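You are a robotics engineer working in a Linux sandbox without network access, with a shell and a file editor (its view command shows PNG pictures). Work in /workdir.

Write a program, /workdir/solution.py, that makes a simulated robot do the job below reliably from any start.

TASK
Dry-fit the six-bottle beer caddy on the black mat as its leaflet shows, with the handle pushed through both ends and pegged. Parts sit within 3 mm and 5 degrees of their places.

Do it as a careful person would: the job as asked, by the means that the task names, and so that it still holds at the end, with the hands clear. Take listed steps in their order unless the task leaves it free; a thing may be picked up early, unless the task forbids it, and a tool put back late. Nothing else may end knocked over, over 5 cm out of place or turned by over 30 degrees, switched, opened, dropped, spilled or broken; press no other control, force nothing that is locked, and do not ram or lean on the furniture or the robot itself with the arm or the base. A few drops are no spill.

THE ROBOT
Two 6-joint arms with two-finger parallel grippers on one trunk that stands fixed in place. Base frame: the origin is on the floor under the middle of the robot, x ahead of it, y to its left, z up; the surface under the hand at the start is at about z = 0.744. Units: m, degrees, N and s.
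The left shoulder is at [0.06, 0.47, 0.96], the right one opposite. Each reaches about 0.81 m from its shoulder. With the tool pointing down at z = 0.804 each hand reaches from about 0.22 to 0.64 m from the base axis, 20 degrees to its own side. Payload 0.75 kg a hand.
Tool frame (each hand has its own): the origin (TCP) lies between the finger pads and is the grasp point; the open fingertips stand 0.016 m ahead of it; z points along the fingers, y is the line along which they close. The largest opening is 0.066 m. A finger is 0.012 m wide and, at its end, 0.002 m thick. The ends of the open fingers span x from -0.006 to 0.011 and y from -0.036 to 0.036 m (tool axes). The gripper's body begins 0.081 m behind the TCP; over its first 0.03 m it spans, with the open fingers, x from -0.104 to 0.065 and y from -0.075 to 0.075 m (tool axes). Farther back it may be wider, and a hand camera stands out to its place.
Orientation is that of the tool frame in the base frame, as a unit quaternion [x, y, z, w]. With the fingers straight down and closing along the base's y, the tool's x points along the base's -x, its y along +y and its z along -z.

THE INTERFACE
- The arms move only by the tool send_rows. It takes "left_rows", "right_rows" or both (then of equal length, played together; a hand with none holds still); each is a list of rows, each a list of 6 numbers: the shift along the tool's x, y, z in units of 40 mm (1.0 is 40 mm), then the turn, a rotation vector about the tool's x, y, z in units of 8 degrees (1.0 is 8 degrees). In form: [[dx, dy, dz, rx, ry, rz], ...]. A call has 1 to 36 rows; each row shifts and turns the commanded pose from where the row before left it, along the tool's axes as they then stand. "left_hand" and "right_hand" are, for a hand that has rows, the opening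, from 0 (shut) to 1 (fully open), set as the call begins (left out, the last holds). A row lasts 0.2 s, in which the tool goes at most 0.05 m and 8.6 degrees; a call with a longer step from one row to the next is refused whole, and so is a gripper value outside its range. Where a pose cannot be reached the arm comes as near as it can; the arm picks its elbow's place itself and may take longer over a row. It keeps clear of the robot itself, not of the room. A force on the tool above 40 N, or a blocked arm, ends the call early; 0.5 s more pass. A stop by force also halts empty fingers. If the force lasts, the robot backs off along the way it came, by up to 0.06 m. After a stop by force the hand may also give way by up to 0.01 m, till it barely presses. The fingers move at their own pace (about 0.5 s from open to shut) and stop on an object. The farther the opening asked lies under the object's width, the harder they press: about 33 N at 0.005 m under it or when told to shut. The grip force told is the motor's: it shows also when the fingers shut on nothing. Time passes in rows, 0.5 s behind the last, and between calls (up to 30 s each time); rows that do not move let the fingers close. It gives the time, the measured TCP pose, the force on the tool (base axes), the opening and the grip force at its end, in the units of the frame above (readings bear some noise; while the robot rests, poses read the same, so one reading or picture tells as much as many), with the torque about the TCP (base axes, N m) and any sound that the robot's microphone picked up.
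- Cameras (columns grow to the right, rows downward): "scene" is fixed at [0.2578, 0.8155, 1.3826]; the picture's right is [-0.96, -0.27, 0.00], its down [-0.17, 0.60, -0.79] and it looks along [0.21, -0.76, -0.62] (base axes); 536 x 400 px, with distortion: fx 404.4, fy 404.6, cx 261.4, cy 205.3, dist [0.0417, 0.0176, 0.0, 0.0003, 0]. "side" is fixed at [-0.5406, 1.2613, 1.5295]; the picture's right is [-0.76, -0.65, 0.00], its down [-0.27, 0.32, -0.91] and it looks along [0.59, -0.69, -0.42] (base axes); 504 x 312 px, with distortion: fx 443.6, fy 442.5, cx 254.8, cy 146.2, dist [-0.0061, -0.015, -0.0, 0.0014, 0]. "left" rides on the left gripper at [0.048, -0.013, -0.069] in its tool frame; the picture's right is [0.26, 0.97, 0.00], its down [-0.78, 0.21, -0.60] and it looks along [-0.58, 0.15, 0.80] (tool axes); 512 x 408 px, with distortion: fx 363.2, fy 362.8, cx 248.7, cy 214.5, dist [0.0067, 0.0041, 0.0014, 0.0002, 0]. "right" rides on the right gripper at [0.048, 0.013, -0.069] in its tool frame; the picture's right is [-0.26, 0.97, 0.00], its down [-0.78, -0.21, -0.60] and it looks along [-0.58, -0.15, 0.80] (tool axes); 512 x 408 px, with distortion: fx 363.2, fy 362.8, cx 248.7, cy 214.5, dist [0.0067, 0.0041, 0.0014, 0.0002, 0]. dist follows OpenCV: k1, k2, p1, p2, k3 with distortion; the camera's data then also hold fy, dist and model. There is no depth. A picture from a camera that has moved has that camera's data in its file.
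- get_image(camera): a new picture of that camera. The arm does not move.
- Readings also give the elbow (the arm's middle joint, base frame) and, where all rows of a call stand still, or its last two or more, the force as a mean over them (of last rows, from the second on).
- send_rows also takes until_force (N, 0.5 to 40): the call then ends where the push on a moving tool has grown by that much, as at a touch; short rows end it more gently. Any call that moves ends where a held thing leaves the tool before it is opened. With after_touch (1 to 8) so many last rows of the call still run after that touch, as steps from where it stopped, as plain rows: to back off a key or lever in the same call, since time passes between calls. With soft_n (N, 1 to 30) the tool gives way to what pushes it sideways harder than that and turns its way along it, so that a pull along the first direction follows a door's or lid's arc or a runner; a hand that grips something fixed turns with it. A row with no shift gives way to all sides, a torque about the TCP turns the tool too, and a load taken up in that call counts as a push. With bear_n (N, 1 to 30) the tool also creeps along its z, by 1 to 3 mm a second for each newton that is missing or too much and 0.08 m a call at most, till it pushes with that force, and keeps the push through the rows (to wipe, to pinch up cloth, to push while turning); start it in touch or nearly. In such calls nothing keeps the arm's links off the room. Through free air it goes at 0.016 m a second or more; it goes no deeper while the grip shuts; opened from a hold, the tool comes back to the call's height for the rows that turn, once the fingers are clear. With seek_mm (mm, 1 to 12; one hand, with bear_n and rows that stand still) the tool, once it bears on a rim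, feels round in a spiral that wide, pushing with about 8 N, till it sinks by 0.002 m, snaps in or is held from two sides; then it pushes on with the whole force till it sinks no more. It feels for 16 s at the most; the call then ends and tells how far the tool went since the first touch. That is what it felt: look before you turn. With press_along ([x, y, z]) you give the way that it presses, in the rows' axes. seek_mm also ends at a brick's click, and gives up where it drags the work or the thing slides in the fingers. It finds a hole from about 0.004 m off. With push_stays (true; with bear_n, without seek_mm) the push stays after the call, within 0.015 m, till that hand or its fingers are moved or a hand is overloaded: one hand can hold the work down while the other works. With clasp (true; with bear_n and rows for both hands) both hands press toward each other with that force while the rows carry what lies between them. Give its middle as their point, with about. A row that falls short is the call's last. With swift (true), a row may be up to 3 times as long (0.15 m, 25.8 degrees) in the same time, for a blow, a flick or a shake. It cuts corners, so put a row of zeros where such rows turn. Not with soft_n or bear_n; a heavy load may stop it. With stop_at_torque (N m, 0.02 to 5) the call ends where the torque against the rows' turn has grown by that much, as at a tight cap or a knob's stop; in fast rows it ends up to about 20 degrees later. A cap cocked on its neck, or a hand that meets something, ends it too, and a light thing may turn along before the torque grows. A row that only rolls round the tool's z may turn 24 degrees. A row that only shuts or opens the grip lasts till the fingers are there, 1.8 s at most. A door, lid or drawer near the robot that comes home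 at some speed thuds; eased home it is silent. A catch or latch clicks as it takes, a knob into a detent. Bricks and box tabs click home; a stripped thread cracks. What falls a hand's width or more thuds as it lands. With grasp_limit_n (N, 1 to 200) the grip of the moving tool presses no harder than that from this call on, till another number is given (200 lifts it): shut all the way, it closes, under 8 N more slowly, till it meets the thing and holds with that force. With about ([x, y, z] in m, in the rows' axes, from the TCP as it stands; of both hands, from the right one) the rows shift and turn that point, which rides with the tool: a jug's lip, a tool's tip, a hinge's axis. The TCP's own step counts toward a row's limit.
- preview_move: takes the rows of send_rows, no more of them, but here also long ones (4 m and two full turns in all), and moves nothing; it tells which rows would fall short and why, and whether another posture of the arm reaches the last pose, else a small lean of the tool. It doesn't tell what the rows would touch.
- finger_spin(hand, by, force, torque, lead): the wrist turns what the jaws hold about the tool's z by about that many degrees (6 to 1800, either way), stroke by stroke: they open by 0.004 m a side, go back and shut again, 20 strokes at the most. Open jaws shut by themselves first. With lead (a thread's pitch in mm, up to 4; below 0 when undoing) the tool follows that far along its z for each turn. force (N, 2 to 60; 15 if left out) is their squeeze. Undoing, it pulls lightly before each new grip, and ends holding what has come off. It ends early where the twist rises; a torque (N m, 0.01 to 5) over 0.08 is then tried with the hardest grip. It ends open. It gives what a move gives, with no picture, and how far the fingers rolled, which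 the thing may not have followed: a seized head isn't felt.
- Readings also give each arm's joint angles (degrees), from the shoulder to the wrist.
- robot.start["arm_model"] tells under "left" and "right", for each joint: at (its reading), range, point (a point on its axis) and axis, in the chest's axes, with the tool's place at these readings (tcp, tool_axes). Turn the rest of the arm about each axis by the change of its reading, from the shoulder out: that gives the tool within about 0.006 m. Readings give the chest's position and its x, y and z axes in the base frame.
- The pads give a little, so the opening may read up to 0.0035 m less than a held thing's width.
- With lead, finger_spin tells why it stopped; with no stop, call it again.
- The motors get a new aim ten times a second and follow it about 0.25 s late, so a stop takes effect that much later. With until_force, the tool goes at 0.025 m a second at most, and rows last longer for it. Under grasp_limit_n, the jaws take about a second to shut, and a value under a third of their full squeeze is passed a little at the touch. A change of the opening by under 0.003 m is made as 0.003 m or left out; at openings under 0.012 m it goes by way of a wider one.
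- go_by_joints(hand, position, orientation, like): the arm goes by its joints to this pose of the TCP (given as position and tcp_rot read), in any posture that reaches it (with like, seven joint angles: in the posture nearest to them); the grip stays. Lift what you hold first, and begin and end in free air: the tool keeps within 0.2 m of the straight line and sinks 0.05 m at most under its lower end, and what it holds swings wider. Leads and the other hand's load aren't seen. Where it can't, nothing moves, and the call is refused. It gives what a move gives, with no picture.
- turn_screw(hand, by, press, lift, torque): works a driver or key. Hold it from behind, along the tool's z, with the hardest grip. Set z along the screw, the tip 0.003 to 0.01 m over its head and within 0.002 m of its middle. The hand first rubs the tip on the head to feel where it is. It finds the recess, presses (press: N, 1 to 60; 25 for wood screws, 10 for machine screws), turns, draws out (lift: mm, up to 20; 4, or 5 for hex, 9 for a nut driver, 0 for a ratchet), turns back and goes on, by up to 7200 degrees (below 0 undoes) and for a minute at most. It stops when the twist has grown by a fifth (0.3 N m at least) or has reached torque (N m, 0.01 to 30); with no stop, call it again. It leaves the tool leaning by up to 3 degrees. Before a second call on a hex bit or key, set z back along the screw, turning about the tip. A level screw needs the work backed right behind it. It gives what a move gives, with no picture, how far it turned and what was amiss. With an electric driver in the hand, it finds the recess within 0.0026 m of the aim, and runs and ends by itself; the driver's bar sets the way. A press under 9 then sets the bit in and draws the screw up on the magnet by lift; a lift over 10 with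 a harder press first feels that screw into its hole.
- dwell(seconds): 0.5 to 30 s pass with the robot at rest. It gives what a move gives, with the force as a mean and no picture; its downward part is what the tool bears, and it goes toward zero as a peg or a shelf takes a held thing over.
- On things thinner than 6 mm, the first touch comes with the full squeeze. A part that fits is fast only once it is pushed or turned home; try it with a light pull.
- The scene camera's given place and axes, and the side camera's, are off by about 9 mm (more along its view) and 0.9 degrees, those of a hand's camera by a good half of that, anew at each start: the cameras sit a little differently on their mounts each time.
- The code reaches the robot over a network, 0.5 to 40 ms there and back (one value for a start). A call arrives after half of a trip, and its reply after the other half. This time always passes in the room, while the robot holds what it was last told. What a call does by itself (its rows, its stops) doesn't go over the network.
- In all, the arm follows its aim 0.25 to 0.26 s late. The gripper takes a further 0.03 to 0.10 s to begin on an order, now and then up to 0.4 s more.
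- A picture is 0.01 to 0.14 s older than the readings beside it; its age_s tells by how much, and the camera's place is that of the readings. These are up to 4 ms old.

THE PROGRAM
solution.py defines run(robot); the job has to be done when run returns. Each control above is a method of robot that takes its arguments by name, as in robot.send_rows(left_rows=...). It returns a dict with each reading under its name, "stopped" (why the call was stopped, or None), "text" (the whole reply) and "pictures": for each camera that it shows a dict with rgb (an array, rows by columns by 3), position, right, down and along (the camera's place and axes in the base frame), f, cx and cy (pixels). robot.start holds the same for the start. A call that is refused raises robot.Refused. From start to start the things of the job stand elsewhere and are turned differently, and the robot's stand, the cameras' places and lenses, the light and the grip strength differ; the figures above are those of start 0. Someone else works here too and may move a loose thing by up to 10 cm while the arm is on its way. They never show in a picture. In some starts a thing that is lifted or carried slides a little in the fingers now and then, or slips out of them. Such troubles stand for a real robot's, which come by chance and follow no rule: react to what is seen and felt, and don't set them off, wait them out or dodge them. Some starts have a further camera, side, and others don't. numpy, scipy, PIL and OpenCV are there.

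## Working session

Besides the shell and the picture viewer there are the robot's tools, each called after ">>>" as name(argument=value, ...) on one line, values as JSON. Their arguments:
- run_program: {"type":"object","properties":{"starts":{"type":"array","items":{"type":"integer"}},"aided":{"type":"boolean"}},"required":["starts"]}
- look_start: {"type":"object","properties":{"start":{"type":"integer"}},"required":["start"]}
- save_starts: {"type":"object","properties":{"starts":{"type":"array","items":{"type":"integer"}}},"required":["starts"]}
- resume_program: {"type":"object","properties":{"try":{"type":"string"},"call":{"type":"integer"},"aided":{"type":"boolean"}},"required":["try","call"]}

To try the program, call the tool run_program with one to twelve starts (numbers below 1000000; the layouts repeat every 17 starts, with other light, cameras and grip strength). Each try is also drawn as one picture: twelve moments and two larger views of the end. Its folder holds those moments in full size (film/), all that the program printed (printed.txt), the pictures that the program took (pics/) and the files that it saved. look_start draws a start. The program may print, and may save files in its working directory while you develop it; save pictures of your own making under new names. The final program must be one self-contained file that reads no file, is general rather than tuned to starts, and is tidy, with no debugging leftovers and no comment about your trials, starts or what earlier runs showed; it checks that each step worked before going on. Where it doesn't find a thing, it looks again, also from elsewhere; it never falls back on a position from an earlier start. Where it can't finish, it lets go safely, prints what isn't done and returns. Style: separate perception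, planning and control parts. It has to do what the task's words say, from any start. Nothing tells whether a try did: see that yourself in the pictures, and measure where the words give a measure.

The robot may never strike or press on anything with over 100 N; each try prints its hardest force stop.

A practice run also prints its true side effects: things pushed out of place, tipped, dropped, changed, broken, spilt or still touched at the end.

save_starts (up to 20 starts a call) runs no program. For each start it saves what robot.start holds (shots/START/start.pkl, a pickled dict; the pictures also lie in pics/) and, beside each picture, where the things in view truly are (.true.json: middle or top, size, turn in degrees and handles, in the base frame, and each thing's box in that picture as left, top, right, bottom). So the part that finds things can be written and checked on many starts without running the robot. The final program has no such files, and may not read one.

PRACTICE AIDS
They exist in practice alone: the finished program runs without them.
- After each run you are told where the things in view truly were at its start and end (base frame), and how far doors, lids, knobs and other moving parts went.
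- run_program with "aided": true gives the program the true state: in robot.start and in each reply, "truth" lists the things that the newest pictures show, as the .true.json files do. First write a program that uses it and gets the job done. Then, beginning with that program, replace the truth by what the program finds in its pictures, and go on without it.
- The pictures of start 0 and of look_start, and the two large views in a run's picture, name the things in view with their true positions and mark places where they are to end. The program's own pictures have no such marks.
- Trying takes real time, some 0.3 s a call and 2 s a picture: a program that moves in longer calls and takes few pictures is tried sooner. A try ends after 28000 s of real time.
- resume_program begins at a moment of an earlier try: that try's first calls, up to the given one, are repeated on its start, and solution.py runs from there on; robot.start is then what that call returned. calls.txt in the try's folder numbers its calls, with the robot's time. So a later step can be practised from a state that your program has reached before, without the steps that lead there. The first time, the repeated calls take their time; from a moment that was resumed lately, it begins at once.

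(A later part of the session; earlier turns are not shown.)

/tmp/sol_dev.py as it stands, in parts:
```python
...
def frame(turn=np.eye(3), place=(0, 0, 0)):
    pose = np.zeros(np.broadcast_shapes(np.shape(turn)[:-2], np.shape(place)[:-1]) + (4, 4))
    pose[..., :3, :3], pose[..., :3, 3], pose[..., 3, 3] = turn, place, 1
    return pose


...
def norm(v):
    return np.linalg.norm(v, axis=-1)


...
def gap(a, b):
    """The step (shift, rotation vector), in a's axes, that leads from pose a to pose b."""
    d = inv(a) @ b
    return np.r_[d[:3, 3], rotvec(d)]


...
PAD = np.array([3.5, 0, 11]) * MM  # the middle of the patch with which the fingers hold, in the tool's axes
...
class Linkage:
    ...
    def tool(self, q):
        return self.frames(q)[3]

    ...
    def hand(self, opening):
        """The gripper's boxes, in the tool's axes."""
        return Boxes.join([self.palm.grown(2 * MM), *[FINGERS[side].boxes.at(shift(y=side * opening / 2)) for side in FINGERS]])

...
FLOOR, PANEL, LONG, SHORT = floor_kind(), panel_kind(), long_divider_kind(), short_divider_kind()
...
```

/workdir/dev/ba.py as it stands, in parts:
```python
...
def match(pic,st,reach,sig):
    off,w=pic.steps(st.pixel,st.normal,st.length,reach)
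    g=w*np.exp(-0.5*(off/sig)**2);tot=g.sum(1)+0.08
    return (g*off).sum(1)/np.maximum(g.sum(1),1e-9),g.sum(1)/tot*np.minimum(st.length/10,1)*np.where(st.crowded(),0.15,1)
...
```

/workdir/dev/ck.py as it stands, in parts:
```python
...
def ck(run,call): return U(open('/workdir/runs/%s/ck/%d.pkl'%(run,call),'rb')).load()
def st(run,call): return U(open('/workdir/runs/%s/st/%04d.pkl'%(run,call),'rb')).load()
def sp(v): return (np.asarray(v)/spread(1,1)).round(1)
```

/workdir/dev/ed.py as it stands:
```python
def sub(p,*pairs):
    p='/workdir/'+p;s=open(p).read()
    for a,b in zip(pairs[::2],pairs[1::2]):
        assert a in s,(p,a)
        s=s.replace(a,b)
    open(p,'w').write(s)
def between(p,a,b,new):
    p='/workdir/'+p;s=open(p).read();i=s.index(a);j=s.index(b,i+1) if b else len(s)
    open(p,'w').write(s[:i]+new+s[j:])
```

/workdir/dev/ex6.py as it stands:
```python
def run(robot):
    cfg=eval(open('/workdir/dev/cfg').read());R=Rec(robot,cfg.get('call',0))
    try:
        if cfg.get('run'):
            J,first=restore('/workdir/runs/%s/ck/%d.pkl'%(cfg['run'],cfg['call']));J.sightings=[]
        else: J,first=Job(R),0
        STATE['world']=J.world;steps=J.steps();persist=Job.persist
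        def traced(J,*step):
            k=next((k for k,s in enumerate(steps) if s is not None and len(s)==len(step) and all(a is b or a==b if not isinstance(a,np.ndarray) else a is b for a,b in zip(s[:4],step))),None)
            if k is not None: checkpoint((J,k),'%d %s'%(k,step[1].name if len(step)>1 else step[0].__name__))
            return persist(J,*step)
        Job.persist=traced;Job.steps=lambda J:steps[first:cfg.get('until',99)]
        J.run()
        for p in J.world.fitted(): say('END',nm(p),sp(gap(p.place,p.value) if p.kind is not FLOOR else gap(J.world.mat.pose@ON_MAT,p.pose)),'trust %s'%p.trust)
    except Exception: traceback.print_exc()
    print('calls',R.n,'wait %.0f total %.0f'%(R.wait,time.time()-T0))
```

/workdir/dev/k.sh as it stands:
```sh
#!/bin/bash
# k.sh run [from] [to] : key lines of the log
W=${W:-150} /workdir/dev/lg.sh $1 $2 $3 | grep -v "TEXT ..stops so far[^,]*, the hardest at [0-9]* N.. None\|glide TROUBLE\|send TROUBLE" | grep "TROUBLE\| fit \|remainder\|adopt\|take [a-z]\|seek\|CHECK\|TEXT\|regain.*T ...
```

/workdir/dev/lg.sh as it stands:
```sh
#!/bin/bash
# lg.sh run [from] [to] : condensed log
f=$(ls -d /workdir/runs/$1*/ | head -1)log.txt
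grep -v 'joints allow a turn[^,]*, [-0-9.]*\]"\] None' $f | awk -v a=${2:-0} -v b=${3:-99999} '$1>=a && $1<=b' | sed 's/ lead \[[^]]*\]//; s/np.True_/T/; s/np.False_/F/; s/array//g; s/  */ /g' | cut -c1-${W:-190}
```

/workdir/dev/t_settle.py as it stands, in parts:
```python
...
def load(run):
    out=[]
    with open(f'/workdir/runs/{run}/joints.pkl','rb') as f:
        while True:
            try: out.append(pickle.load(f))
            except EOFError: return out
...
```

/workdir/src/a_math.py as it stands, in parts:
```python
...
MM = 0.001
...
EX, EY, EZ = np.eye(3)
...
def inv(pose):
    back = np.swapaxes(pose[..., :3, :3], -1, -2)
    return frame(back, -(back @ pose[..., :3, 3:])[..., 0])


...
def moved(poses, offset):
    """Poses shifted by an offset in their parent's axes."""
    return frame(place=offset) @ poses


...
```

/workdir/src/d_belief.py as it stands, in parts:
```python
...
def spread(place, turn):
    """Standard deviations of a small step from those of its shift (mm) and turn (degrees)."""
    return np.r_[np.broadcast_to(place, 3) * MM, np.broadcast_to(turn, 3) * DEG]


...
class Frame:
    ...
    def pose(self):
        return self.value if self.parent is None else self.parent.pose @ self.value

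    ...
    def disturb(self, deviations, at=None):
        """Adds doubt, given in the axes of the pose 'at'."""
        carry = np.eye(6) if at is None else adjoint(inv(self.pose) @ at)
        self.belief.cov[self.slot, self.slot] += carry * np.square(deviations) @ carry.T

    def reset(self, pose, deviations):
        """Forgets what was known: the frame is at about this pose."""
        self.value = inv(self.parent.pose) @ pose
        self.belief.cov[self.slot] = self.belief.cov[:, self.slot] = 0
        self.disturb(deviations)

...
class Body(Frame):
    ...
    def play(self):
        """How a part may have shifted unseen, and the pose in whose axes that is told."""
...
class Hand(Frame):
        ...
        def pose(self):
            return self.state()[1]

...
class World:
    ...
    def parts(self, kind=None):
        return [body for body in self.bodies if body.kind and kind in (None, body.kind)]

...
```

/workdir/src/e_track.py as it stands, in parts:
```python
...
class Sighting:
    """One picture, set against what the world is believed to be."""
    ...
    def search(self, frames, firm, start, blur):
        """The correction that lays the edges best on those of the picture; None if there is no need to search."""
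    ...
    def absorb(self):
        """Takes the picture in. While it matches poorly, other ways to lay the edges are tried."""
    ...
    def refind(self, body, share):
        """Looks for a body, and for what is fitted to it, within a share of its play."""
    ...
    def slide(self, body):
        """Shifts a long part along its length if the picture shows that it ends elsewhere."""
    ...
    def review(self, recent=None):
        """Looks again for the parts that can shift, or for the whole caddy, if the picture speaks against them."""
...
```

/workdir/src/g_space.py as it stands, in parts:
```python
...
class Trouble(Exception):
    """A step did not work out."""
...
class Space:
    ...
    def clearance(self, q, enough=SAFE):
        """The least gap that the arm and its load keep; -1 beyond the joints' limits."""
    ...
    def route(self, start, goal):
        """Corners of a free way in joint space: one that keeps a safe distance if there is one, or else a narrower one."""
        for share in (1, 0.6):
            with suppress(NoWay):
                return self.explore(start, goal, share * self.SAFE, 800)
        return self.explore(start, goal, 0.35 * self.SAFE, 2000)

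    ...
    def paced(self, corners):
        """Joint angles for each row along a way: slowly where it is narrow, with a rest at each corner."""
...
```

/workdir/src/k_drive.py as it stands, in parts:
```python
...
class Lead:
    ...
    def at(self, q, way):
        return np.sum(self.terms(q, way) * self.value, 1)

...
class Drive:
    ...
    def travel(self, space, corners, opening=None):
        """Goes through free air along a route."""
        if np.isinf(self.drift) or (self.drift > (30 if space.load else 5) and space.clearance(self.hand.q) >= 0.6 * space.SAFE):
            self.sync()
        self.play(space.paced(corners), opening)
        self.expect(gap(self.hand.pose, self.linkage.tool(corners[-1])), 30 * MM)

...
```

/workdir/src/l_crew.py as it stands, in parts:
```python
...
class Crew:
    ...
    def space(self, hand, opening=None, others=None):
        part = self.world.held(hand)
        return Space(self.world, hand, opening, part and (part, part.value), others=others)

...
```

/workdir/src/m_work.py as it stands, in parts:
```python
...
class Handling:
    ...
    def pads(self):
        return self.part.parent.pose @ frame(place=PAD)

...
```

```bash
cd /workdir && cat src/g_space.py
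```

```text
# ---------------------------------------------------------------- planning: free space and ways through it

class Trouble(Exception):
    """A step did not work out."""


class NoWay(Trouble):
    """No plan was found, and nothing has moved."""


class Space:
    """What one arm, with what it carries, has to keep clear of."""

    SWEEP = np.array([0.65, 0.65, 0.5, 0.22, 0.3, 0.16])  # about how far each joint moves the hand, m per radian
    SAFE = 25 * MM

    def __init__(self, world, hand, opening=None, load=None, ignored=(), others=None):
        """load: (part, its pose in the tool's axes); others: boxes in the place of the other arm."""
        self.linkage = hand.linkage
        self.gripper = hand.linkage.hand(hand.opening if opening is None else opening)
        self.load = load and load[0].shape.boxes.at(load[1])
        self.sweep = self.SWEEP + (norm(self.load.poses[:, :3, 3]) + norm(self.load.halves)).max() * 0.6 if load else self.SWEEP
        ignored = [*ignored, load and load[0]]
        things = [body.boxes.grown(world.slack(body)) for body in world.present() if body not in ignored]
        bench = Boxes.join([TABLE, SURROUNDINGS.grown(5 * MM), *[STRAYS] * world.searching]).at(world.bench.pose)
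        self.obstacles = Boxes.join([TRUNK, bench, *things, *([self.arm_of(world.other(hand))] if others is None else others)])

    @staticmethod
    def arm_of(hand, q=None, opening=None, margin=8 * MM):
        q = hand.q if q is None else q
        gripper = hand.linkage.hand(hand.opening if opening is None else opening)
        return Boxes.join([hand.linkage.links(q).grown(margin), gripper.at(hand.linkage.tool(q)).grown(margin)])

    def clearance(self, q, enough=SAFE):
        """The least gap that the arm and its load keep; -1 beyond the joints' limits."""
        upper, fore, wrist, tool = self.linkage.frames(q)
        upper, fore, wrist = (boxes.at(pose) for boxes, pose in zip(Linkage.LINKS, (upper, fore, wrist)))
        carried = Boxes.join([self.gripper, self.load] if self.load else [self.gripper]).at(tool)
        out = np.minimum(Boxes.join([fore, wrist, carried]).clearance(self.obstacles, enough), carried.clearance(upper, enough))
        if self.load:
            out = np.minimum(out, self.load.at(tool).clearance(fore, enough))
        return np.where(self.linkage.leeway(q) < 0, -1, out)

    def reach(self, tools, enough=SAFE):
        """For rows of tool poses that follow each other: the joint angles, and the least clearance of each row."""
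        q = self.linkage.joints(tools)
        good = np.all(self.linkage.leeway(q) > 0, -1) & np.all(np.abs(np.diff(q, axis=-2)) < 40 * DEG, (-1, -2))
        clear = np.full(good.shape, -1.0)
        if good.any():
            clear[good] = self.clearance(q[good], enough).min(-1)
        return q, clear

    def length(self, a, b):
        return norm((b - a) * self.sweep)

    def route(self, start, goal):
        """Corners of a free way in joint space: one that keeps a safe distance if there is one, or else a narrower one."""
        for share in (1, 0.6):
            with suppress(NoWay):
                return self.explore(start, goal, share * self.SAFE, 800)
        return self.explore(start, goal, 0.35 * self.SAFE, 2000)

    def explore(self, start, goal, room, patience):
        """Grows a tree from each end until they meet. Near its ends the way may be as narrow as they are."""
        start = np.clip(start, *(self.linkage.LIMITS + [1e-4, -1e-4]).T)
        ends = np.array([start, goal])
        floors = np.minimum(self.clearance(ends), room)
        if floors[1] < 0:
            raise NoWay("the goal is not free")
        floors = floors - 0.3 * np.abs(floors) - 0.2 * MM
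        rng = np.random.default_rng()

        def free_part(a, b):
            """The last free point on the line from a to b."""
            line = np.linspace(a, b, int(self.length(a, b) / 0.012) + 2)[1:]
            needed = np.minimum((floors + 0.12 * self.length(line[:, None], ends)).min(1), room)
            for first in range(0, len(line), 24):
                blocked = np.flatnonzero(self.clearance(line[first:first + 24]) < needed[first:first + 24])
                if len(blocked):
                    return line[first + blocked[0] - 3] if first + blocked[0] >= 3 else a
            return b

        def joined(a, b):
            return np.array_equal(free_part(a, b), b)

        def escape(end):
            """A point up from an end, or back along its fingers."""
            tool = self.linkage.tool(end)
            away = unit(rng.uniform(0, 1) * EZ - rng.uniform(0, 1) * tool[:3, 2] + rng.normal(0, 0.25, 3))
            return self.linkage.joints(moved(tool, away * rng.uniform(0.03, 0.2)))

        if joined(start, goal):
            return [start, goal]
        trees = [[(end, None)] for end in ends]

        def grow(tree, aim):
            near = int(np.argmin(self.length(np.array([node for node, _ in tree]), aim)))
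            new = free_part(tree[near][0], aim)
            if not np.array_equal(new, tree[near][0]):
                tree.append((new, near))
            return np.array_equal(new, aim)

        def branch(tree):
            nodes, k = [], len(tree) - 1
            while k is not None:
                nodes.append(tree[k][0])
                k = tree[k][1]
            return nodes

        for turn in range(patience):
            side = turn % 2
            if turn < 8 or rng.random() < 0.4:
                aim = escape(trees[side][rng.integers(len(trees[side]))][0])
            else:
                aim = start + (goal - start) * rng.random() + rng.normal(0, min(0.25 + turn / 150, 1), 6) * [0.6, 0.6, 0.6, 1, 1, 1]
            size = len(trees[side])
            grow(trees[side], np.clip(aim, *self.linkage.ROOMY.T))
            if len(trees[side]) > size and grow(trees[1 - side], trees[side][-1][0]):
                return self.shortened(branch(trees[0])[::-1] + branch(trees[1])[1:], joined, rng)
        raise NoWay("no free way was found")

    def shortened(self, corners, joined, rng):
        for turn in range(16):
            k = 0
            while turn % 5 == 0 and k < len(corners) - 2:
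                if joined(corners[k], corners[k + 2]):
                    del corners[k + 1]
                else:
                    k += 1
            if len(corners) > 2:
                k = rng.integers(1, len(corners) - 1)
                cut = corners[k] + (corners[k + rng.choice([-1, 1])] - corners[k]) * rng.uniform(0.2, 0.7)
                if joined(corners[k - 1], cut) and joined(cut, corners[k + 1]):
                    corners[k] = cut
        return corners

    def paced(self, corners):
        """Joint angles for each row along a way: slowly where it is narrow, with a rest at each corner."""
        rows = []
        for a, b in zip(corners, corners[1:]):
            line = np.linspace(a, b, int(self.length(a, b) / 0.01) + 3)
            tools = self.linkage.tool(line)
            pace = np.clip(self.clearance(line, 0.05)[1:] * 0.9, 0.012, 0.044)
            turned = norm(rotvec(inv(tools[:-1]) @ tools[1:]))
            time_at = np.r_[0, np.cumsum(np.maximum(norm(np.diff(tools[:, :3, 3], axis=0)) / pace, turned / (8 * DEG)) + 1e-6)]
            shares = np.interp(np.linspace(0, time_at[-1], int(time_at[-1]) + 2)[1:], time_at, np.linspace(0, 1, len(line)))
            rows += [a + (b - a) * share for share in (*shares, 1)]
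        return np.array(rows)
```

```bash
cd /workdir && cat > dev/t_slide.py <<'E'
import sys,re,glob,numpy as np,os
np.set_printoptions(suppress=True,precision=1)
tot={};out=[]
for r in sorted(glob.glob('runs/0[2-9]*_start*')):
    if not os.path.exists(r+'/log.txt'): continue
    cur=None;looks=[];on=False
    def flush():
        if cur and looks:
            k=re.sub(r'\d','',cur[1]);tot[k]=tot.get(k,0)+1
            v=max(looks,key=lambda l:np.linalg.norm(l[1][:3]))
            if k not in('peg','handle') and (np.linalg.norm(v[1][:3])>4 or np.linalg.norm(v[1][3:])>5): out.append((r[5:],cur,v[0],v[1]))
    for l in open(r+'/log.txt'):
        m=re.match(r'\s*(\d+)\s+\d+ take (\S+) (\S+)',l)
        if m and m.group(2)!='->': flush();cur=(int(m.group(1)),m.group(2),m.group(3));looks=[];on=False
        if m and m.group(2)=='->': on=True
        if re.search(r' stroke',l): flush();cur=None;looks=[]
        m=re.search(r'^\s*(\d+).*look ->.*inhand \[([^\]]*)\]',l)
        if m and cur and on: looks.append((int(m.group(1)),np.array(m.group(2).split(),float)))
    flush()
for o in out[-40:]: print(*o)
print(len(out),tot)
E
python3 dev/t_slide.py | cut -c1-150
```

```text
020_start13 (262, 'pale_slat0', 'right') 275 [-1.8 -0.1 -0.3 -1.7  6.2  0.5]
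021_start9 (287, 'red_slat0', 'right') 301 [ 90.9  -0.  119.6   0.   -0.4   0. ]
022_start41 (83, 'end_panel0', 'right') 98 [16.7  0.4 -6.5  1.5  2.3  1.7]
022_start60 (99, 'end_panel1', 'left') 116 [-6.9 -0.1  1.2 -0.5 -0.9  0.5]
022_start60 (399, 'short_divider0', 'left') 415 [-0.8  0.1  4.1 -0.3  0.2 -0.4]
022_start60 (505, 'short_divider0', 'left') 521 [-3.1  0.  -1.8  0.5 -6.   0.7]
024_start52 (78, 'end_panel0', 'right') 91 [20.4 -0.4 -6.7  0.5  0.4  0.7]
029_start113 (64, 'end_panel0', 'right') 88 [-14.3   1.1 -13.2   1.2  -4.    0.3]
029_start113 (647, 'pale_slat3', 'right') 660 [-1.4 -0.1  1.  -0.5  5.2  0.8]
033_start108 (238, 'short_divider1', 'left') 255 [-1.2 -0.  -1.4 -0.6  5.1 -0.2]
035_start112 (231, 'short_divider1', 'left') 244 [-4.2 -0.1  7.7  0.1  0.6  0.1]
035_start112 (369, 'red_slat1', 'left') 393 [-6.3 -0.1  4.4  0.1 -1.5  0.1]
035_start112 (529, 'pale_slat2', 'right') 548 [ 0.9  0.4  5.  -0.4 -0.3  0.3]
035_start116 (286, 'short_divider0', 'left') 299 [-9.7  0.2 -8.7 -0.1  2.8 -0.6]
035_start117 (226, 'short_divider1', 'left') 241 [-8.7 -0.   8.8 -0.3  2.5 -0.3]
037_start130 (397, 'red_slat0', 'right') 411 [-0.8 -0.   4.1 -0.1  1.2  0. ]
037_start132 (274, 'pale_slat0', 'right') 289 [-3.2 -0.1 -2.6 -2.1  5.4 -0. ]
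040_start136 (457, 'pale_slat2', 'right') 474 [ 1.2  0.1  4.2 -0.2  1.  -0.1]
041_start136 (90, 'end_panel1', 'left') 112 [  4.8  -0.2 -12.   -0.3  -6.2  -0.4]
041_start156 (418, 'top_rail0', 'right') 438 [ 0.7  0.2  0.1 -0.  -5.7 -0.1]
041_start159 (158, 'end_panel1', 'left') 178 [10.4 -0.  -2.2 -0.4  0.2  0.5]
041_start159 (318, 'pale_slat1', 'right') 335 [ 0.2  0.1 -4.1  0.3  0.6 -0.2]
047_start171 (297, 'short_divider1', 'left') 313 [-1.6 -0.1  4.2 -0.2  0.3 -0. ]
058_start181 (382, 'pale_slat2', 'right') 396 [-1.2 -0.1  0.3 -2.1 -4.5  1.1]
061_start194 (52, 'end_panel0', 'right') 144 [33.9  0.9 -6.4  0.1 -0.9  0.9]
25 {'end_panel': 182, 'long_divider': 72, 'short_divider': 159, 'pale_slat': 248, 'red_slat': 116, 'top_rail': 105, 'handle': 116, 'peg': 104}
```

```bash
cd /workdir && sed -n '/^class Sighting/,$p' src/e_track.py; cat dev/ck.py
```

```text
class Sighting:
    """One picture, set against what the world is believed to be."""

    def __init__(self, world, name, picture):
        self.world, self.belief, self.picture, self.name = world, world.belief, picture, name
        self.camera = world.cameras[name]
        self.rng = np.random.default_rng(0)
        self.play = {body: self.belief.cov[body.slot, body.slot].copy() for body in world.bodies}
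        self.evidence, self.refound = {}, []

    def solids(self):
        """What can be seen: (frame, shape, pose) of the bodies and the fingers, and the boxes of the arms."""
        solids = [(body, body.shape, body.pose) for body in self.world.present()]
        screens = [PEEPHOLE.at(body.pose) for body in self.world.present() if body.kind is PANEL]
        for hand in self.world.hands.values():
            solids += [(hand, shape, pose) for shape, pose in hand.fingers()]
            if hand is not self.camera.parent:
                screens.append(hand.boxes())
            else:
                screens += [roots.at(hand.pose @ shift(y=side * hand.opening / 2)) for side, roots in FINGER_ROOTS.items()]
        return solids, Boxes.join(screens)

    def stretches(self, frames, firm=None, spacing=12, margin=3):
        """The visible edges of some frames, with how each error moves their pixels.

        Firm edges are those that the body's own play leaves in place; firm=None takes all."""
        lens, picture, eye = self.camera.lens, self.picture, self.camera.pose
        picture.set_lens(lens.value)
        solids, screens = self.solids()
        wanted = [k for k, solid in enumerate(solids) if solid[0] in frames]
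        seen = Stretches(picture, eye, [solid[1:] for solid in solids], wanted, screens, spacing, margin)
        pull = picture.flow(local(eye, seen.point)) @ eye[:3, :3].T
        pull = np.concatenate([pull, np.cross(seen.point[:, None], pull)], 2)
        flow, own = np.zeros((len(pull), 2, len(self.belief.cov))), self.camera.motion()
        still, axis = np.ones(len(pull), bool), np.ones((len(pull), 4))
        for k in np.unique(seen.owner):
            body, mine = solids[k][0], seen.owner == k
            flow[mine] = pull[mine] @ (body.motion() - own)
            rows = np.einsum("ni,nij->nj", seen.normal[mine], pull[mine]) @ adjoint(body.pose)
            axis[mine, 1:] = unit(rows[:, :3]) ** 2
            if body in self.play and body.root is not body:
                still[mine] = np.sum(rows @ self.play[body] * rows, 1) < 2.0 ** 2
        flow[:, :, lens.slot] = np.dstack([seen.pixel - picture.centre, np.tile(np.eye(2), (len(pull), 1, 1))])
        seen.add(flow=flow, rows=np.einsum("ni,nij->nj", seen.normal, flow), firm=still, axis=axis,
                 plainness=np.array([solid[1].plainness for solid in solids])[seen.owner],
                 edge=seen.edge + 1000 * seen.owner, owner=np.array([frames.index(solids[k][0]) for k in seen.owner], int))
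        if firm is not None:
            seen.keep(still == firm)
        return seen

    def worth(self, seen, trust=1.0):
        """The weight of each stretch: those of one edge share its bias."""
        trust = trust * np.minimum(seen.length / 10, 1) * np.where(seen.crowded(), 0.15, 1)
        _, edge = np.unique(seen.edge, return_inverse=True)
        scale = self.picture.focal[0] / norm(seen.point - self.camera.pose[:3, 3])
        bias = (0.3 if self.name in HANDS else 1.5) ** 2 + (0.2 * MM * scale) ** 2
        return trust / (0.4 ** 2 + bias * np.bincount(edge, trust)[edge] / 2)

    def search(self, frames, firm, start, blur):
        """The correction that lays the edges best on those of the picture; None if there is no need to search."""
        seen = self.stretches(frames, None if firm else firm, spacing=20, margin=-25 if blur > 3 else 0)
        seen.keep(self.rng.permutation(len(seen))[:260])
        leading = seen.firm | (not firm)
        if leading.sum() < 2:
            return None
        used = np.flatnonzero(np.any(seen.flow != 0, (0, 1)))
        values, vectors = np.linalg.eigh(self.belief.cov[np.ix_(used, used)])
        whiten = vectors[:, values > 1e-14] / np.sqrt(values[values > 1e-14])
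        root = self.belief.cov[:, used] @ whiten
        moves, across = seen.flow.reshape(-1, len(root)) @ root, seen.rows[leading] @ root
        squares, modes = np.linalg.eigh(2 * across.T @ across / len(across))
        count = min(np.sum(squares > 1.0), 7)
        if count == 0:
            return None
        sizes, modes = np.sqrt(squares[-count:]), modes.T[-count:]
        now, moves = modes @ whiten.T @ start[used], (modes @ moves.T).astype(np.float32)
        layers = self.picture.edges.layers(seen.normal)
        weights, pixels = (seen.length / np.where(leading, 20, 30)).astype(np.float32), seen.pixel.astype(np.float32)

        def score(steps):
            shifted = pixels + (steps.astype(np.float32) @ moves).reshape(len(steps), -1, 2)
            return self.picture.edges.near(shifted, layers, blur) @ weights - 0.15 * np.sum((steps + now) ** 2, 1)

        width = np.ones(count) * 1.3 if blur > 3 else np.minimum(1.2, 3 / sizes)
        number = int(np.clip(150 * np.prod(np.maximum(width * sizes / blur, 1)), 600, 20000))
        steps = self.rng.normal(size=(number, count)) * width * self.rng.uniform(0.3, 1.2, (number, 1))
        for jitter in (1.2, 0.8, 0.5, 0.3):
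            best = steps[np.argsort(-score(steps))[:50]]
            noise = self.rng.normal(size=(1000, count)) * np.minimum(jitter * blur / sizes, 0.4)
            steps = np.vstack([best, np.repeat(best, 20, 0) + noise])
        return start + root @ (steps[np.argmax(score(steps))] @ modes)

    def solve(self, seen, start, sigma):
        """The correction that fits the stretches to the steps that lie about sigma from them."""
        likely = seen.strength * np.exp(-0.5 * ((seen.offset - seen.moved[:, None]) / sigma) ** 2)
        total = likely.sum(1)
        misses = np.sum(likely * seen.offset, 1) / np.maximum(total, 1e-9)
        seen.add(weight=self.worth(seen, total / (total + 0.08)) / max(sigma, 1) ** 2)
        used, _, gain = self.belief.gain(seen.rows, seen.weight)
        step = gain @ (seen.rows[:, used].T @ (seen.weight * (misses + seen.rows @ start)))
        seen.add(moved=seen.rows @ (step - start))
        return step

    def probe(self, frames, firm=None):
        """The stretches, with the colour steps that lie across them."""
        seen = self.stretches(frames, firm)
        offset, strength = self.picture.steps(seen.pixel, seen.normal, seen.length, 8)
        seen.add(offset=offset, strength=strength, moved=np.zeros(len(seen)))
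        return seen

    @staticmethod
    def weigh(seen, count):
        """The evidence for each of the frames."""
        near = np.abs(seen.offset - seen.moved[:, None])
        hit = np.max(seen.strength * np.exp(-0.5 * (near / 1.0) ** 2), 1, initial=0)
        chance = np.sum(seen.strength * ((near > 2.5) & (near < 8)), 1) * 0.2
        amounts = [seen.axis.T * seen.length * (seen.owner == k) for k in range(count)]
        return [Evidence(amount @ seen.plainness, amount @ (hit - chance)) for amount in amounts]

    def lay(self, frames, firm=None):
        """Fits the frames' edges to the picture, and keeps the result as far as the picture bears it out."""
        saved, step = self.belief.save(), np.zeros(len(self.belief.cov))

        def move_to(new):
            self.belief.restore(saved)
            self.belief.correct(new)
            return new

        searched = False
        for blur in (4, 2.5):
            found = self.search(frames, firm, step, blur)
            if found is not None:
                step, searched = move_to(found), True
        for sigmas in ((2.5, 2, 1.5), (1.5, 1.1, 0.9)):
            seen, start = self.probe(frames, firm), step
            if len(seen) < 2:
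                move_to(0 * step)
                return False
            for sigma in sigmas:
                step = self.solve(seen, start, sigma)
            move_to(step)
        for k, evidence in enumerate(self.weigh(seen, len(frames))):
            doubted = evidence.margin < (np.array([10, 5, 5, 5]) if searched and len(frames) == 1 else -3)
            seen.keep((seen.owner != k) | np.all(seen.axis[:, doubted] < 0.3, 1))
        if len(seen) < 2 or sum(self.weigh(seen, len(frames)), Evidence()).margin[0] < (10 if searched else 0):
            move_to(0 * step)
            return False
        move_to(self.solve(seen, start, 0.8))
        self.belief.cov = self.belief.narrowed(seen.rows, seen.weight)
        return True

    def absorb(self):
        """Takes the picture in. While it matches poorly, other ways to lay the edges are tried."""
        saved, tries = self.belief.save(), []
        for _ in range(3):
            self.belief.restore(saved)
            self.lay_all()
            total = self.total(self.evidence)
            tries.append((total.margin[0], self.belief.save()))
            if total.support[0] > (0.4 if self.name in HANDS else 0.3):
                return
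        self.belief.restore(max(tries, key=lambda each: each[0])[1])
        self.assess()

    def lay_all(self):
        """Lays the edges that stand firmly together, and the loose ones body by body, the plainest first."""
        bodies = self.world.present()
        seen = self.stretches(bodies, spacing=25, margin=-10)
        firm, loose = (np.bincount(seen.owner, seen.length * mask, len(bodies)) for mask in (seen.firm, ~seen.firm))
        groups = [(amount / 2, [body], False) for body, amount in zip(bodies, loose)]
        for root in {body.root: None for body in bodies}:
            family = [k for k, body in enumerate(bodies) if (body.root is root and firm[k] > 0) or body.parent is root]
            groups.append((firm[family].sum(), [bodies[k] for k in family], True))
        for amount, frames, still in sorted(groups, key=lambda group: -group[0]):
            if amount > 10:
                self.lay(frames, still)
        self.assess()

    def assess(self):
        bodies = self.world.present()
        self.evidence = dict(zip(bodies, self.weigh(self.probe(bodies), len(bodies))))
        to_bench = inv(self.world.bench.pose)
        carried = [body.boxes.grown(1.5 * MM) for body in bodies if isinstance(body.parent, Hand)]
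        self.eye, self.screens = to_bench @ self.camera.pose, Boxes.join([self.arms(), *carried]).at(to_bench)

    def arms(self):
        fingers = [shape.boxes.at(pose) for hand in self.world.hands.values() for shape, pose in hand.fingers()]
        return Boxes.join([self.solids()[1], *fingers]).grown(1.5 * MM)

    def total(self, bodies):
        return sum((self.evidence[body] for body in bodies), Evidence())

    def refind(self, body, share):
        """Looks for a body, and for what is fitted to it, within a share of its play."""
        frames, held, (play, at) = self.world.family(body), isinstance(body.parent, Hand), body.play()
        saved, last, before, overall = self.belief.save(), body.pose, self.total(frames), self.total(self.evidence)
        body.disturb(play * share, at)
        if self.lay(frames) and self.world.possible(body, 4 * MM):
            self.assess()
            after = self.total(frames)
            gain = min(after.margin[0] - max(before.margin[0], 0), self.total(self.evidence).margin[0] - overall.margin[0])
            unproven = held and body.may_slide and abs(gap(last, body.pose)[0]) > 3.5 * MM and after.votes[1] < 1.2
            if after.support[0] > (0.27 if after.votes[1] > 2 else 0.35) and not (after.against or unproven) and gain > 15:
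                self.refound.append(body)
                return True
        self.belief.restore(saved)
        self.assess()
        return False

    def regain(self, body):
        """Looks near its last place for a body that is not there; if it is held, very near first."""
        return isinstance(body.parent, Hand) and self.refind(body, 0.35) or self.refind(body, 1)

    def slide(self, body):
        """Shifts a long part along its length if the picture shows that it ends elsewhere."""
        clue = Clue(self.picture, self.camera.pose, self.arms(), [each for each in self.world.present() if each is not body])
        shifts = np.arange(-100, 101, 2) * MM
        steps = frame(place=np.outer(shifts, EX))
        scores = clue.score(Marks(body.shape.edges, body.shape.soft, 1200), body.pose @ steps, 2.5)
        if body.parent is not self.world.bench or body.value[2, 3] > 0.15:  # only what lies about can have gone far
            scores = scores - 100 * (shifts / (40 * MM)) ** 2
        if scores.max() < max(scores[49:52].max(), 0) + 25:
            return
        saved, before = self.belief.save(), self.evidence[body]
        body.value = body.value @ steps[np.argmax(scores)]
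        body.disturb(spread((5, 0.5, 0.5), 0.3))
        self.lay([body])
        self.assess()
        after = self.evidence[body]
        if after.support[0] > 0.3 and after.votes[:2].sum() > before.votes[:2].sum() + 1 and not after.against:
            self.refound.append(body)
        else:
            self.belief.restore(saved)
            self.assess()

    def bore_vote(self, handle, quarters):
        """1 if one of these faces of the handle shows a dark spot where a bore would be, less than 0 if it plainly shows none."""
        eye, rings = self.camera.pose, np.array([np.c_[circle(0, 0, radius, 12), np.zeros(12)] for radius in (2.2 * MM, 6.8 * MM)])
        spots = frame(place=[np.array([end * BORE + x, y, 9]) * MM for end in (1, -1) for x in range(-5, 6) for y in (-1, 0, 1)])
        spots = (inv(eye) @ handle.pose @ frame(rx(np.array(quarters) * 90 * DEG))[:, None] @ spots).reshape(-1, 4, 4)
        places, points = spots[:, :3, 3], np.array([apply(spot, rings) for spot in spots])
        sizes = -9 * MM * self.picture.focal[0] * np.sum(places * spots[:, :3, 2], 1) / norm(places) ** 2
        points = points[(sizes > 3.2) & (places[:, 2] > 0.03) & self.picture.inside(self.picture.project(points)).all((1, 2))]
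        if not len(points):
            return 0
        screens = Boxes.join([self.arms(), *[body.boxes for body in self.world.present() if body is not handle]])
        shown = np.isinf(screens.entry(eye[:3, 3], apply(eye, points).reshape(-1, 3))).reshape(len(points), -1).all(1)
        light = np.log(self.picture.sample(self.picture.project(points)).sum(-1) + 20)
        darkness = np.max(shown * (np.percentile(light[:, 1], 25, 1) - np.percentile(light[:, 0], 60, 1)))
        return 1 if darkness > 0.4 else -0.4 * (darkness < 0.15 and shown.sum() > 30 and self.evidence[handle].votes[1] > 0)

    def regain_parts(self, recent):
        free = [part for part in self.evidence if part.kind and (part.place is None or part.kind in (PANEL, LONG, PEG) or part is recent)]
        for part in sorted(free, key=lambda each: self.evidence[each].margin[0]):
            if self.evidence[part].against:
                self.regain(part)
        return self.total(self.evidence).margin[0]

    def review(self, recent=None):
        """Looks again for the parts that can shift, or for the whole caddy, if the picture speaks against them."""
        caddy, saved = self.total(self.world.family(self.world.floor)), self.belief.save()
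        margin = self.regain_parts(recent)
        if caddy.margin[0] < 0.08 * caddy.amount[0] - 10:
            unmoved = self.belief.save()
            self.belief.restore(saved)
            self.assess()
            if not self.regain(self.world.floor) or self.regain_parts(recent) < margin + 30:
                self.belief.restore(unmoved)
                self.assess()
        for body in self.evidence:
            if body.may_slide and (body is recent or body.place is not None):
                self.slide(body)
            if body.kind is HANDLE and body.place is None and self.evidence[body].support[0] > 0.3:
                body.bored = np.clip(body.bored + self.bore_vote(body, (0, 2)) - self.bore_vote(body, (1, 3)), -2, 2)
        for body, evidence in self.evidence.items():
            body.trust = np.full(2, 0.5) if body in self.refound else np.clip(body.trust + evidence.votes[:2], -1, 3)
exec(open('/workdir/dev/lib.py').read())
class U(pickle.Unpickler):
    def persistent_load(s,k):
        if isinstance(k,dict): return Picture(dict(k,rgb=cv2.imdecode(np.frombuffer(k['rgb'],np.uint8),1)))
        return None if k=='rec' else eval(k,globals())
    def find_class(s,m,n):
        if n.split('.')[0] in globals() and not m.startswith(('numpy','scipy')): return eval(n,globals())
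        return super().find_class(m,n)
def ck(run,call): return U(open('/workdir/runs/%s/ck/%d.pkl'%(run,call),'rb')).load()
def st(run,call): return U(open('/workdir/runs/%s/st/%04d.pkl'%(run,call),'rb')).load()
def sp(v): return (np.asarray(v)/spread(1,1)).round(1)
```

```bash
cd /workdir && python3 - <<'E'
exec(open('dev/ed.py').read())
sub('src/e_track.py','''    def refind(self, body, share):
        """Looks for a body, and for what is fitted to it, within a share of its play."""
''','''    def refind(self, body, share, sunk=0.0):
        """Looks for a body, and for what is fitted to it, within a share of its play, and so far down between the pads."""
''','''        body.disturb(play * share, at)
''','''        body.value = inv(body.parent.pose) @ moved(last, sunk * (at[2, 1] * at[:3, 1] - EZ))
        body.disturb(play * share, at)
''','''        """Looks near its last place for a body that is not there; if it is held, very near first."""
        return isinstance(body.parent, Hand) and self.refind(body, 0.35) or self.refind(body, 1)
''','''        """Looks near its last place for a body that is not there. If it is held, very near first, and then where it would slide."""
        searches = [(0.35, 0), (1, 0), (0.8, 18 * MM), (0.8, 34 * MM)] if isinstance(body.parent, Hand) else [(1, 0)]
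        return any(self.refind(body, *search) for search in searches)
''')
sub('src/g_space.py','''    def reach(self, tools, enough=SAFE):''','''    def headway(self, q):
        """The clearance on a journey. A load may slide down in the fingers, so the gap under it counts by half."""
        if not self.load:
            return self.clearance(q)
        sunk = self.load.at(moved(self.linkage.tool(q), -self.SAFE * EZ)).clearance(self.obstacles, self.SAFE)
        return np.minimum(self.clearance(q), (sunk + self.SAFE) / 2)

    def reach(self, tools, enough=SAFE):''',
'floors = np.minimum(self.clearance(ends), room)','floors = np.minimum(self.headway(ends), room)',
'self.clearance(line[first:first + 24]) <','self.headway(line[first:first + 24]) <')
E
cat dev/lib.py | head -20; grep -n "def moved" -A6 src/a_math.py
python3 build.py dev/trace.py dev/ex6.py; ls runs/061_start194/st | sed -n 45,66p | tr '\n' ' '
```

```text
import time,sys,json,glob,pickle,os
for f in sorted(glob.glob('/workdir/src/*.py')): exec(compile(open(f).read(),f,'exec'))
np.set_printoptions(precision=3,suppress=True,linewidth=170)
def loaddata(f):
    f=f[:-4] if f.endswith('.png') else f
    d=json.load(open(f+'.json'));d['rgb']=cv2.imread(f+'.png')[...,::-1].copy();return d
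def draw(pic,st,wt=None,s=1):
    im=cv2.resize(pic.rgb[...,::-1].astype(np.uint8),None,fx=s,fy=s,interpolation=cv2.INTER_CUBIC)
    for i in range(len(st.pixel)):
        t=st.normal[i,::-1]*[1,-1]*st.length[i]*0.3;c=(0,255,0) if wt is None or wt[i]>0.3 else (255,0,255)
        a,b=[tuple(np.round((((st.pixel[i]+k*t)+0.5)*s-0.5)*16).astype(int)) for k in(1,-1)]
        cv2.line(im,a,b,c,1,cv2.LINE_AA,4)
    return im
def wire(im,pic,cam,boxes,col=(0,255,255),s=1):
    C=np.array(np.meshgrid([-1,1],[-1,1],[-1,1],indexing='ij')).reshape(3,-1).T
    for T,h in zip(boxes.poses,boxes.halves):
        P=apply(T,C*h)
        for i in range(8):
            for b in (1,2,4):
                if i&b: continue
113:def moved(poses, offset):
114-    """Poses shifted by an offset in their parent's axes."""
115-    return frame(place=offset) @ poses
116-
117-
118-def grid(*values):
119-    """Every combination of the values, as one flat array for each."""
3643 lines
0129.pkl 0131.pkl 0133.pkl 0135.pkl 0139.pkl 0141.pkl 0144.pkl 0147.pkl 0150.pkl 0153.pkl 0156.pkl 0157.pkl 0158.pkl 0160.pkl 0161.pkl 0163.pkl 0165.pkl 0171.pkl 0173.pkl 0183.pkl 0185.pkl 0188.pkl 
```

```bash
cd /workdir && cat > dev/t_sunk.py <<'E'
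exec(open('/workdir/dev/ck.py').read())
R='061_start194'
v0=st(R,63)[0].parts(PANEL)[0].value
for n in (124,127,129,131,133,135,139,141,144):
    try: w,name,pic,recent=st(R,n)
    except Exception as e: continue
    p=w.parts(PANEL)[0]
    p.reset(p.parent.pose@v0,spread(0.5,0.5));p.disturb(spread((0.7,4,0.7),(3,1.4,3)),p.parent.pose@frame(place=PAD))
    t=time.time();s=Sighting(w,name,pic);s.absorb();s.review(p)
    print(n,name,'%.1fs'%(time.time()-t),p in s.refound,'%.2f'%s.evidence[p].support[0],sp(gap(v0,p.value)))
E
python3 dev/t_sunk.py
```

```text
124 right 0.9s True 0.59 [  4.5  -1.3 -35.   -0.4  -1.5  -0.2]
127 left 0.6s True 0.69 [  1.5  -1.7 -31.9  -0.7  -1.2   0.2]
129 left 1.0s True 0.68 [  1.8  -2.6 -30.9  -0.8  -1.3   0.7]
131 left 1.2s True 0.64 [  1.5  -0.  -33.   -0.6  -0.9   0.1]
133 left 0.9s True 0.65 [  1.8  -3.6 -35.2  -0.9  -0.   -1.4]
135 right 0.7s False 0.29 [-0.8 -3.9  0.  -0.9  0.2  2.9]
139 left 0.6s True 0.68 [  0.6  -1.2 -32.6  -0.4  -0.7  -0. ]
141 left 0.6s True 0.55 [  3.   -1.8 -30.2  -0.5  -1.4   0. ]
144 left 0.6s True 0.28 [-4.5  9.5 -9.  -3.9 -0.2 -0.1]
```

```bash
cd /workdir && python3 - <<'E'
exec(open('dev/ed.py').read())
sub('src/k_drive.py','''        """Goes through free air along a route."""''','''        """Goes through free air along a route; back again if a load catches on something and pries the fingers apart."""''',
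'''        self.play(space.paced(corners), opening)
''','''        width = self.hand.opening
        self.play(space.paced(corners), opening)
        if space.load and self.hand.opening > width + 4 * MM:
            self.play(space.paced(corners[::-1]))
            raise Trouble(f"what the {self.hand.name} hand carries has caught on something")
''')
E
W=150 dev/k.sh 061_start198 160 280 | cut -c1-150 | head -70
```

```text
168 fit -> (([ 0.2, 0.8, 0.4, -3.6, -0.1, -0.2]), 'floor', ([ 0.5, -1.3, 0.6, 0.2, -0. , -4.2]))
168 adopt -> ('long_divider0', T, ([ 0.2, 0.8, 0.4, -3.6, -0.1, -0.2]))
168 CHECKPOINT 5 short divider 168
168 take short_divider0 right c[-57. 0. 61.] tilt 52 head -0 q[ 36. 23. 137. -130. 38. -20.] cost 0.1
175 fit short_divider0 f0.0 right c[-58. 0. 59.] tilt 52 head -5 q[ 52. 38. 98. -80. 42. -60.] cost 0.9
185 rem -0.2 a 0.7 off [-0.6 -0.4 -0.2 -0.1 -0. -0.2]
194 regain -> ('long_divider0', True)
205 rem 7.9 a 0.9 off [-0.5 -0.7 7.9 -0. -1. -0.3]
213 regain -> ('long_divider0', True)
213 regain -> ('end_panel1', True)
213 regain -> ('floor0', True)
217 regain -> ('long_divider0', True)
221 rem 6.0 a 0.8 off [-0.7 -0.1 6. -0.5 -0.9 -0.5]
237 rem 10.4 a 4.3 off [-4.2 -0.9 10.4 0.4 -0. 0. ]
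245 regain -> ('end_panel1', True)
245 regain -> ('long_divider0', True)
248 regain -> ('end_panel1', True)
248 regain -> ('floor0', True)
248 regain -> ('end_panel1', True)
254 regain -> ('long_divider0', True)
254 rem 17.2 a 10.0 off [-9.9 0.5 17.2 -0.1 -0.2 -0.5]
259 fit TROUBLE the short divider does not go in
260 plan TROUBLE no way was found to bring the short divider into its place
260 plan TROUBLE no way was found to bring the short divider into its place
260 plan TROUBLE no way was found to bring the short divider into its place
268 regain -> ('long_divider0', True)
268 plan TROUBLE no way was found to bring the short divider into its place
271 plan TROUBLE no way was found to bring the short divider into its place
272 plan TROUBLE no way was found to bring the short divider into its place
273 plan TROUBLE no way was found to bring the short divider into its place
275 plan TROUBLE no way was found to bring the short divider into its place
277 plan TROUBLE no way was found to bring the short divider into its place
280 plan TROUBLE no way was found to bring the short divider into its place
```

```bash
cd /workdir && W=250 dev/lg.sh 061_start198 176 256 | grep -v -E "best ->|travel ->" | sed -E 's/(floor0|end_panel.|top_rail.|pale_slat.|red_slat.|handle0|peg.|short_divider1) [0-9]+\/[-0-9.]+ //g' | cut -c1-170
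```

```text
 179 246 line_up 
 181 249 look -> left long_divider0 596/0.53 short_divider0 859/0.68 | inhand [-2. -0.1 -0.1 -0.1 -0.3 0.6]
 182 250 glide -> right err [-0.3 0.2 -2.2] 0.2 F [-2. -4. 2.] w 4.8
 183 251 look -> left long_divider0 489/0.56 short_divider0 773/0.68 | inhand [-2. -0.1 0. -0.2 -0.4 0.5]
 183 251 settle [0.3 0.1 2.2 0.1 0.1 0. ]
 183 251 settle -> [0.3 0.1 2.2 0.1 0.1 0. ]
 183 251 line_up -> doubt 0.69
 183 251 stroke 
 184 252 glide -> right err [-0. -0. -0.4] 0.1 F [0. 1. 4.] w 4.8
 185 253 look -> left long_divider0 452/0.59 short_divider0 734/0.69 | inhand [-2.1 -0.1 -0.2 0. -0.4 0.6]
 185 253 remainder -> -0.2 of 4.0 astray 0.7 off [-0.6 -0.4 -0.2 -0.1 -0. -0.2]
 185 253 stroke -> True
 185 253 line_up 
 187 257 look -> left long_divider0 756/0.51 short_divider0 679/0.74 | inhand [-2. -0. -0.1 0.2 -0.4 0.4]
 188 257 glide -> right err [-1.6 -0.1 0.1] 0.3 F [-1. 1. 4.] w 4.8
 189 258 look -> left long_divider0 664/0.40 short_divider0 597/0.63 | inhand [-2. 0. -0. 0.2 -0.4 0.4]
 189 258 settle [ 1.9 0.2 -0.5 0.3 -0. 0.1]
 193 260 settle -> [ 0.5 0.8 2.2 0.4 -0.2 -0.1]
 194 261 regain -> ('long_divider0', True)
 194 261 look -> left long_divider0 779/0.44 short_divider0 586/0.65 | inhand [-2. -0. 0. 0.2 -0.4 0.4]
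 194 261 settle [ 4.4 2.2 7.9 0.4 -0.2 -0.1]
 198 265 settle -> [-0.7 0.7 0.5 -1. 0.5 -0.2]
 199 265 look -> left long_divider0 788/0.56 short_divider0 599/0.66 | inhand [-2. -0. 0. 0.3 -0.4 0.4]
 199 265 settle [-0.3 1. 0.8 -0.9 0.5 -0.2]
 202 267 settle -> [ 0.2 0.7 0.4 -0.9 0.6 -0.6]
 202 267 line_up -> doubt 0.93
 202 267 stroke 
 204 272 glide -> right err [ 2.1 -0.5 5.5] 0.6 F [-6. -7. 4.] w 4.8
 205 273 look -> left long_divider0 806/0.51 short_divider0 590/0.67 | inhand [-1.8 0. 0.1 0.6 -0.8 0.6]
 205 273 remainder -> 7.9 of 5.0 astray 0.9 off [-0.5 -0.7 7.9 -0. -1. -0.3]
 205 273 stroke -> False
 206 274 glide -> right err [ 1. -0.5 1.3] 0.3 F [ 2. 1. -7.] w 4.8
 206 274 line_up 
 207 276 look -> left long_divider0 790/0.51 short_divider0 633/0.67 | inhand [-1.9 0. 0.2 0.6 -0.9 0.6]
 208 277 glide -> right err [ 3.1 -1. 4.1] 0.3 F [ -7. -10. 4.] w 4.8
 208 277 settle [-3.5 0.6 -4.4 -0.2 0.3 0.1]
 212 279 settle -> [-0.5 0.8 -0. 0.3 -0.5 0.1]
 213 280 regain -> ('long_divider0', True)
 213 280 regain -> ('end_panel1', True)
 213 281 regain -> ('floor0', True)
 213 281 look -> left long_divider0 791/0.52 short_divider0 618/0.67 | inhand [-1.9 0. 0.2 0.7 -0.8 0.6]
 213 281 settle [ 0.9 0.5 -3.3 0.4 -0.5 0.2]
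 216 283 settle -> [-0.4 0.3 -0.3 0.3 -0.6 0.4]
 217 284 regain -> ('long_divider0', True)
 217 284 look -> left long_divider0 688/0.64 short_divider0 599/0.66 | inhand [-1.9 0. 0.2 0.9 -0.6 0.5]
 217 284 settle [ 1. 0.2 -1.7 0.4 -0.9 0.5]
 218 284 settle -> [-0.1 0.1 -0.9 0.6 -1. 0.5]
 218 284 line_up -> doubt 0.70
 218 284 stroke 
 220 290 glide -> right err [1.2 0.9 3.2] 0.4 F [-7. -9. 6.] w 4.8
 221 292 look -> left long_divider0 723/0.64 short_divider0 554/0.68 | inhand [-2. 0.1 -0. 1.4 -1.1 0.5]
 221 292 remainder -> 6.0 of 5.0 astray 0.8 off [-0.7 -0.1 6. -0.5 -0.9 -0.5]
 221 292 stroke -> False
 222 293 glide -> right err [-1.9 0.9 -6. ] 0.6 F [ 4. 6. -9.] w 4.8
 222 293 line_up 
 223 295 look -> left long_divider0 687/0.50 short_divider0 583/0.67 | inhand [-2.2 0.1 0. 1.4 -0.8 0.5]
 224 296 glide -> right err [-0.5 0.2 -3.1] 0.5 F [ 8. 9. -6.] w 4.8
 225 297 look -> left long_divider0 689/0.52 short_divider0 582/0.66 | inhand [-2.3 0.1 0.1 1.4 -0.6 0.5]
 225 297 settle [ 0.7 -0.2 3.9 0.3 -0.3 -0.4]
 229 299 settle -> [ 1. 0.3 1.5 0.1 -0.2 -0.4]
 230 300 look -> left long_divider0 714/0.51 short_divider0 595/0.64 | inhand [-2.3 0.1 0.1 1.4 -0.5 0.5]
 230 300 settle [ 1.1 -0.2 1.8 0. -0.3 -0.5]
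 232 301 settle -> [ 0.8 -0.7 -0.2 0.1 -0.3 -0.7]
 233 302 look -> left long_divider0 712/0.43 short_divider0 600/0.63 | inhand [-2.3 0.1 0.1 1.4 -0.4 0.5]
 233 302 settle [ 1.1 -0.6 -0.1 0.2 -0.4 -0.7]
 234 303 settle -> [ 0.7 -0.4 -0.9 0.1 -0.3 -0.7]
 234 303 line_up -> doubt 0.48
 234 303 stroke 
 236 309 glide -> right err [ 3. -1.4 5.6] 0.4 F [-7. -8. 6.] w 4.8
 237 309 look -> left long_divider0 800/0.50 short_divider0 565/0.69 | inhand [-2.4 0.1 0.1 1.1 -0. 0.4]
 237 309 remainder -> 10.4 of 5.0 astray 4.3 off [-4.2 -0.9 10.4 0.4 -0. 0. ]
 237 309 stroke -> False
 238 310 glide -> right err [-0.7 0.2 1.9] 0.2 F [-0. -0. -9.] w 4.8
 238 310 line_up 
 239 312 look -> left long_divider0 872/0.40 short_divider0 604/0.67 | inhand [-2.4 0.1 -0.1 1.1 -0. 0.3]
 240 313 glide -> right err [ 0.4 -0.2 3.9] 0.5 F [-7. -9. 4.] w 4.8
 240 313 settle [-0.9 0.1 -4.3 -0.3 0.4 0.2]
 244 315 settle -> [-1.5 0.5 1.2 0.2 0.2 0.2]
 245 316 regain -> ('end_panel1', True)
 245 316 regain -> ('long_divider0', True)
 245 316 regain -> ('floor0', False)
 245 316 look -> left long_divider0 889/0.52 short_divider0 568/0.67 | inhand [-2.4 0.1 -0.1 1.2 -0. 0.3]
 245 316 settle [ 2.1 0.2 -1.1 0.2 0.2 0.2]
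 247 317 settle -> [-0.8 -0.7 -0.6 -0.2 0.3 0.3]
 248 319 regain -> ('end_panel1', True)
 248 319 regain -> ('floor0', True)
 248 319 regain -> ('end_panel1', True)
 248 319 look -> left long_divider0 863/0.34 short_divider0 567/0.65 | inhand [-2.4 0.1 -0.1 1.2 -0.1 0.3]
 248 319 settle [-0.9 0.5 0.6 -0.3 0.6 0. ]
 251 321 settle -> [-0.1 0.8 1.3 -0.2 0.5 0.3]
 251 321 line_up -> doubt 0.75
 251 321 stroke 
 253 327 glide -> right err [-1.2 0.2 0.9] 0.3 F [-6. -9. 5.] w 4.8
 254 328 regain -> ('long_divider0', True)
 254 328 look -> left long_divider0 673/0.57 short_divider0 551/0.63 | inhand [-2.3 0.1 0.1 1.4 -0.3 0.4]
 254 328 remainder -> 17.2 of 5.0 astray 10.0 off [-9.9 0.5 17.2 -0.1 -0.2 -0.5]
 254 328 stroke -> False
 255 329 glide -> right err [-2.7 0.8 1. ] 0.4 F [-8. -8. 3.] w 4.8
 255 329 back_out 
 256 329 glide -> right err [-2.5 3.7 1. ] 0.5 F [ 3. 1. -9.] w 4.8
```

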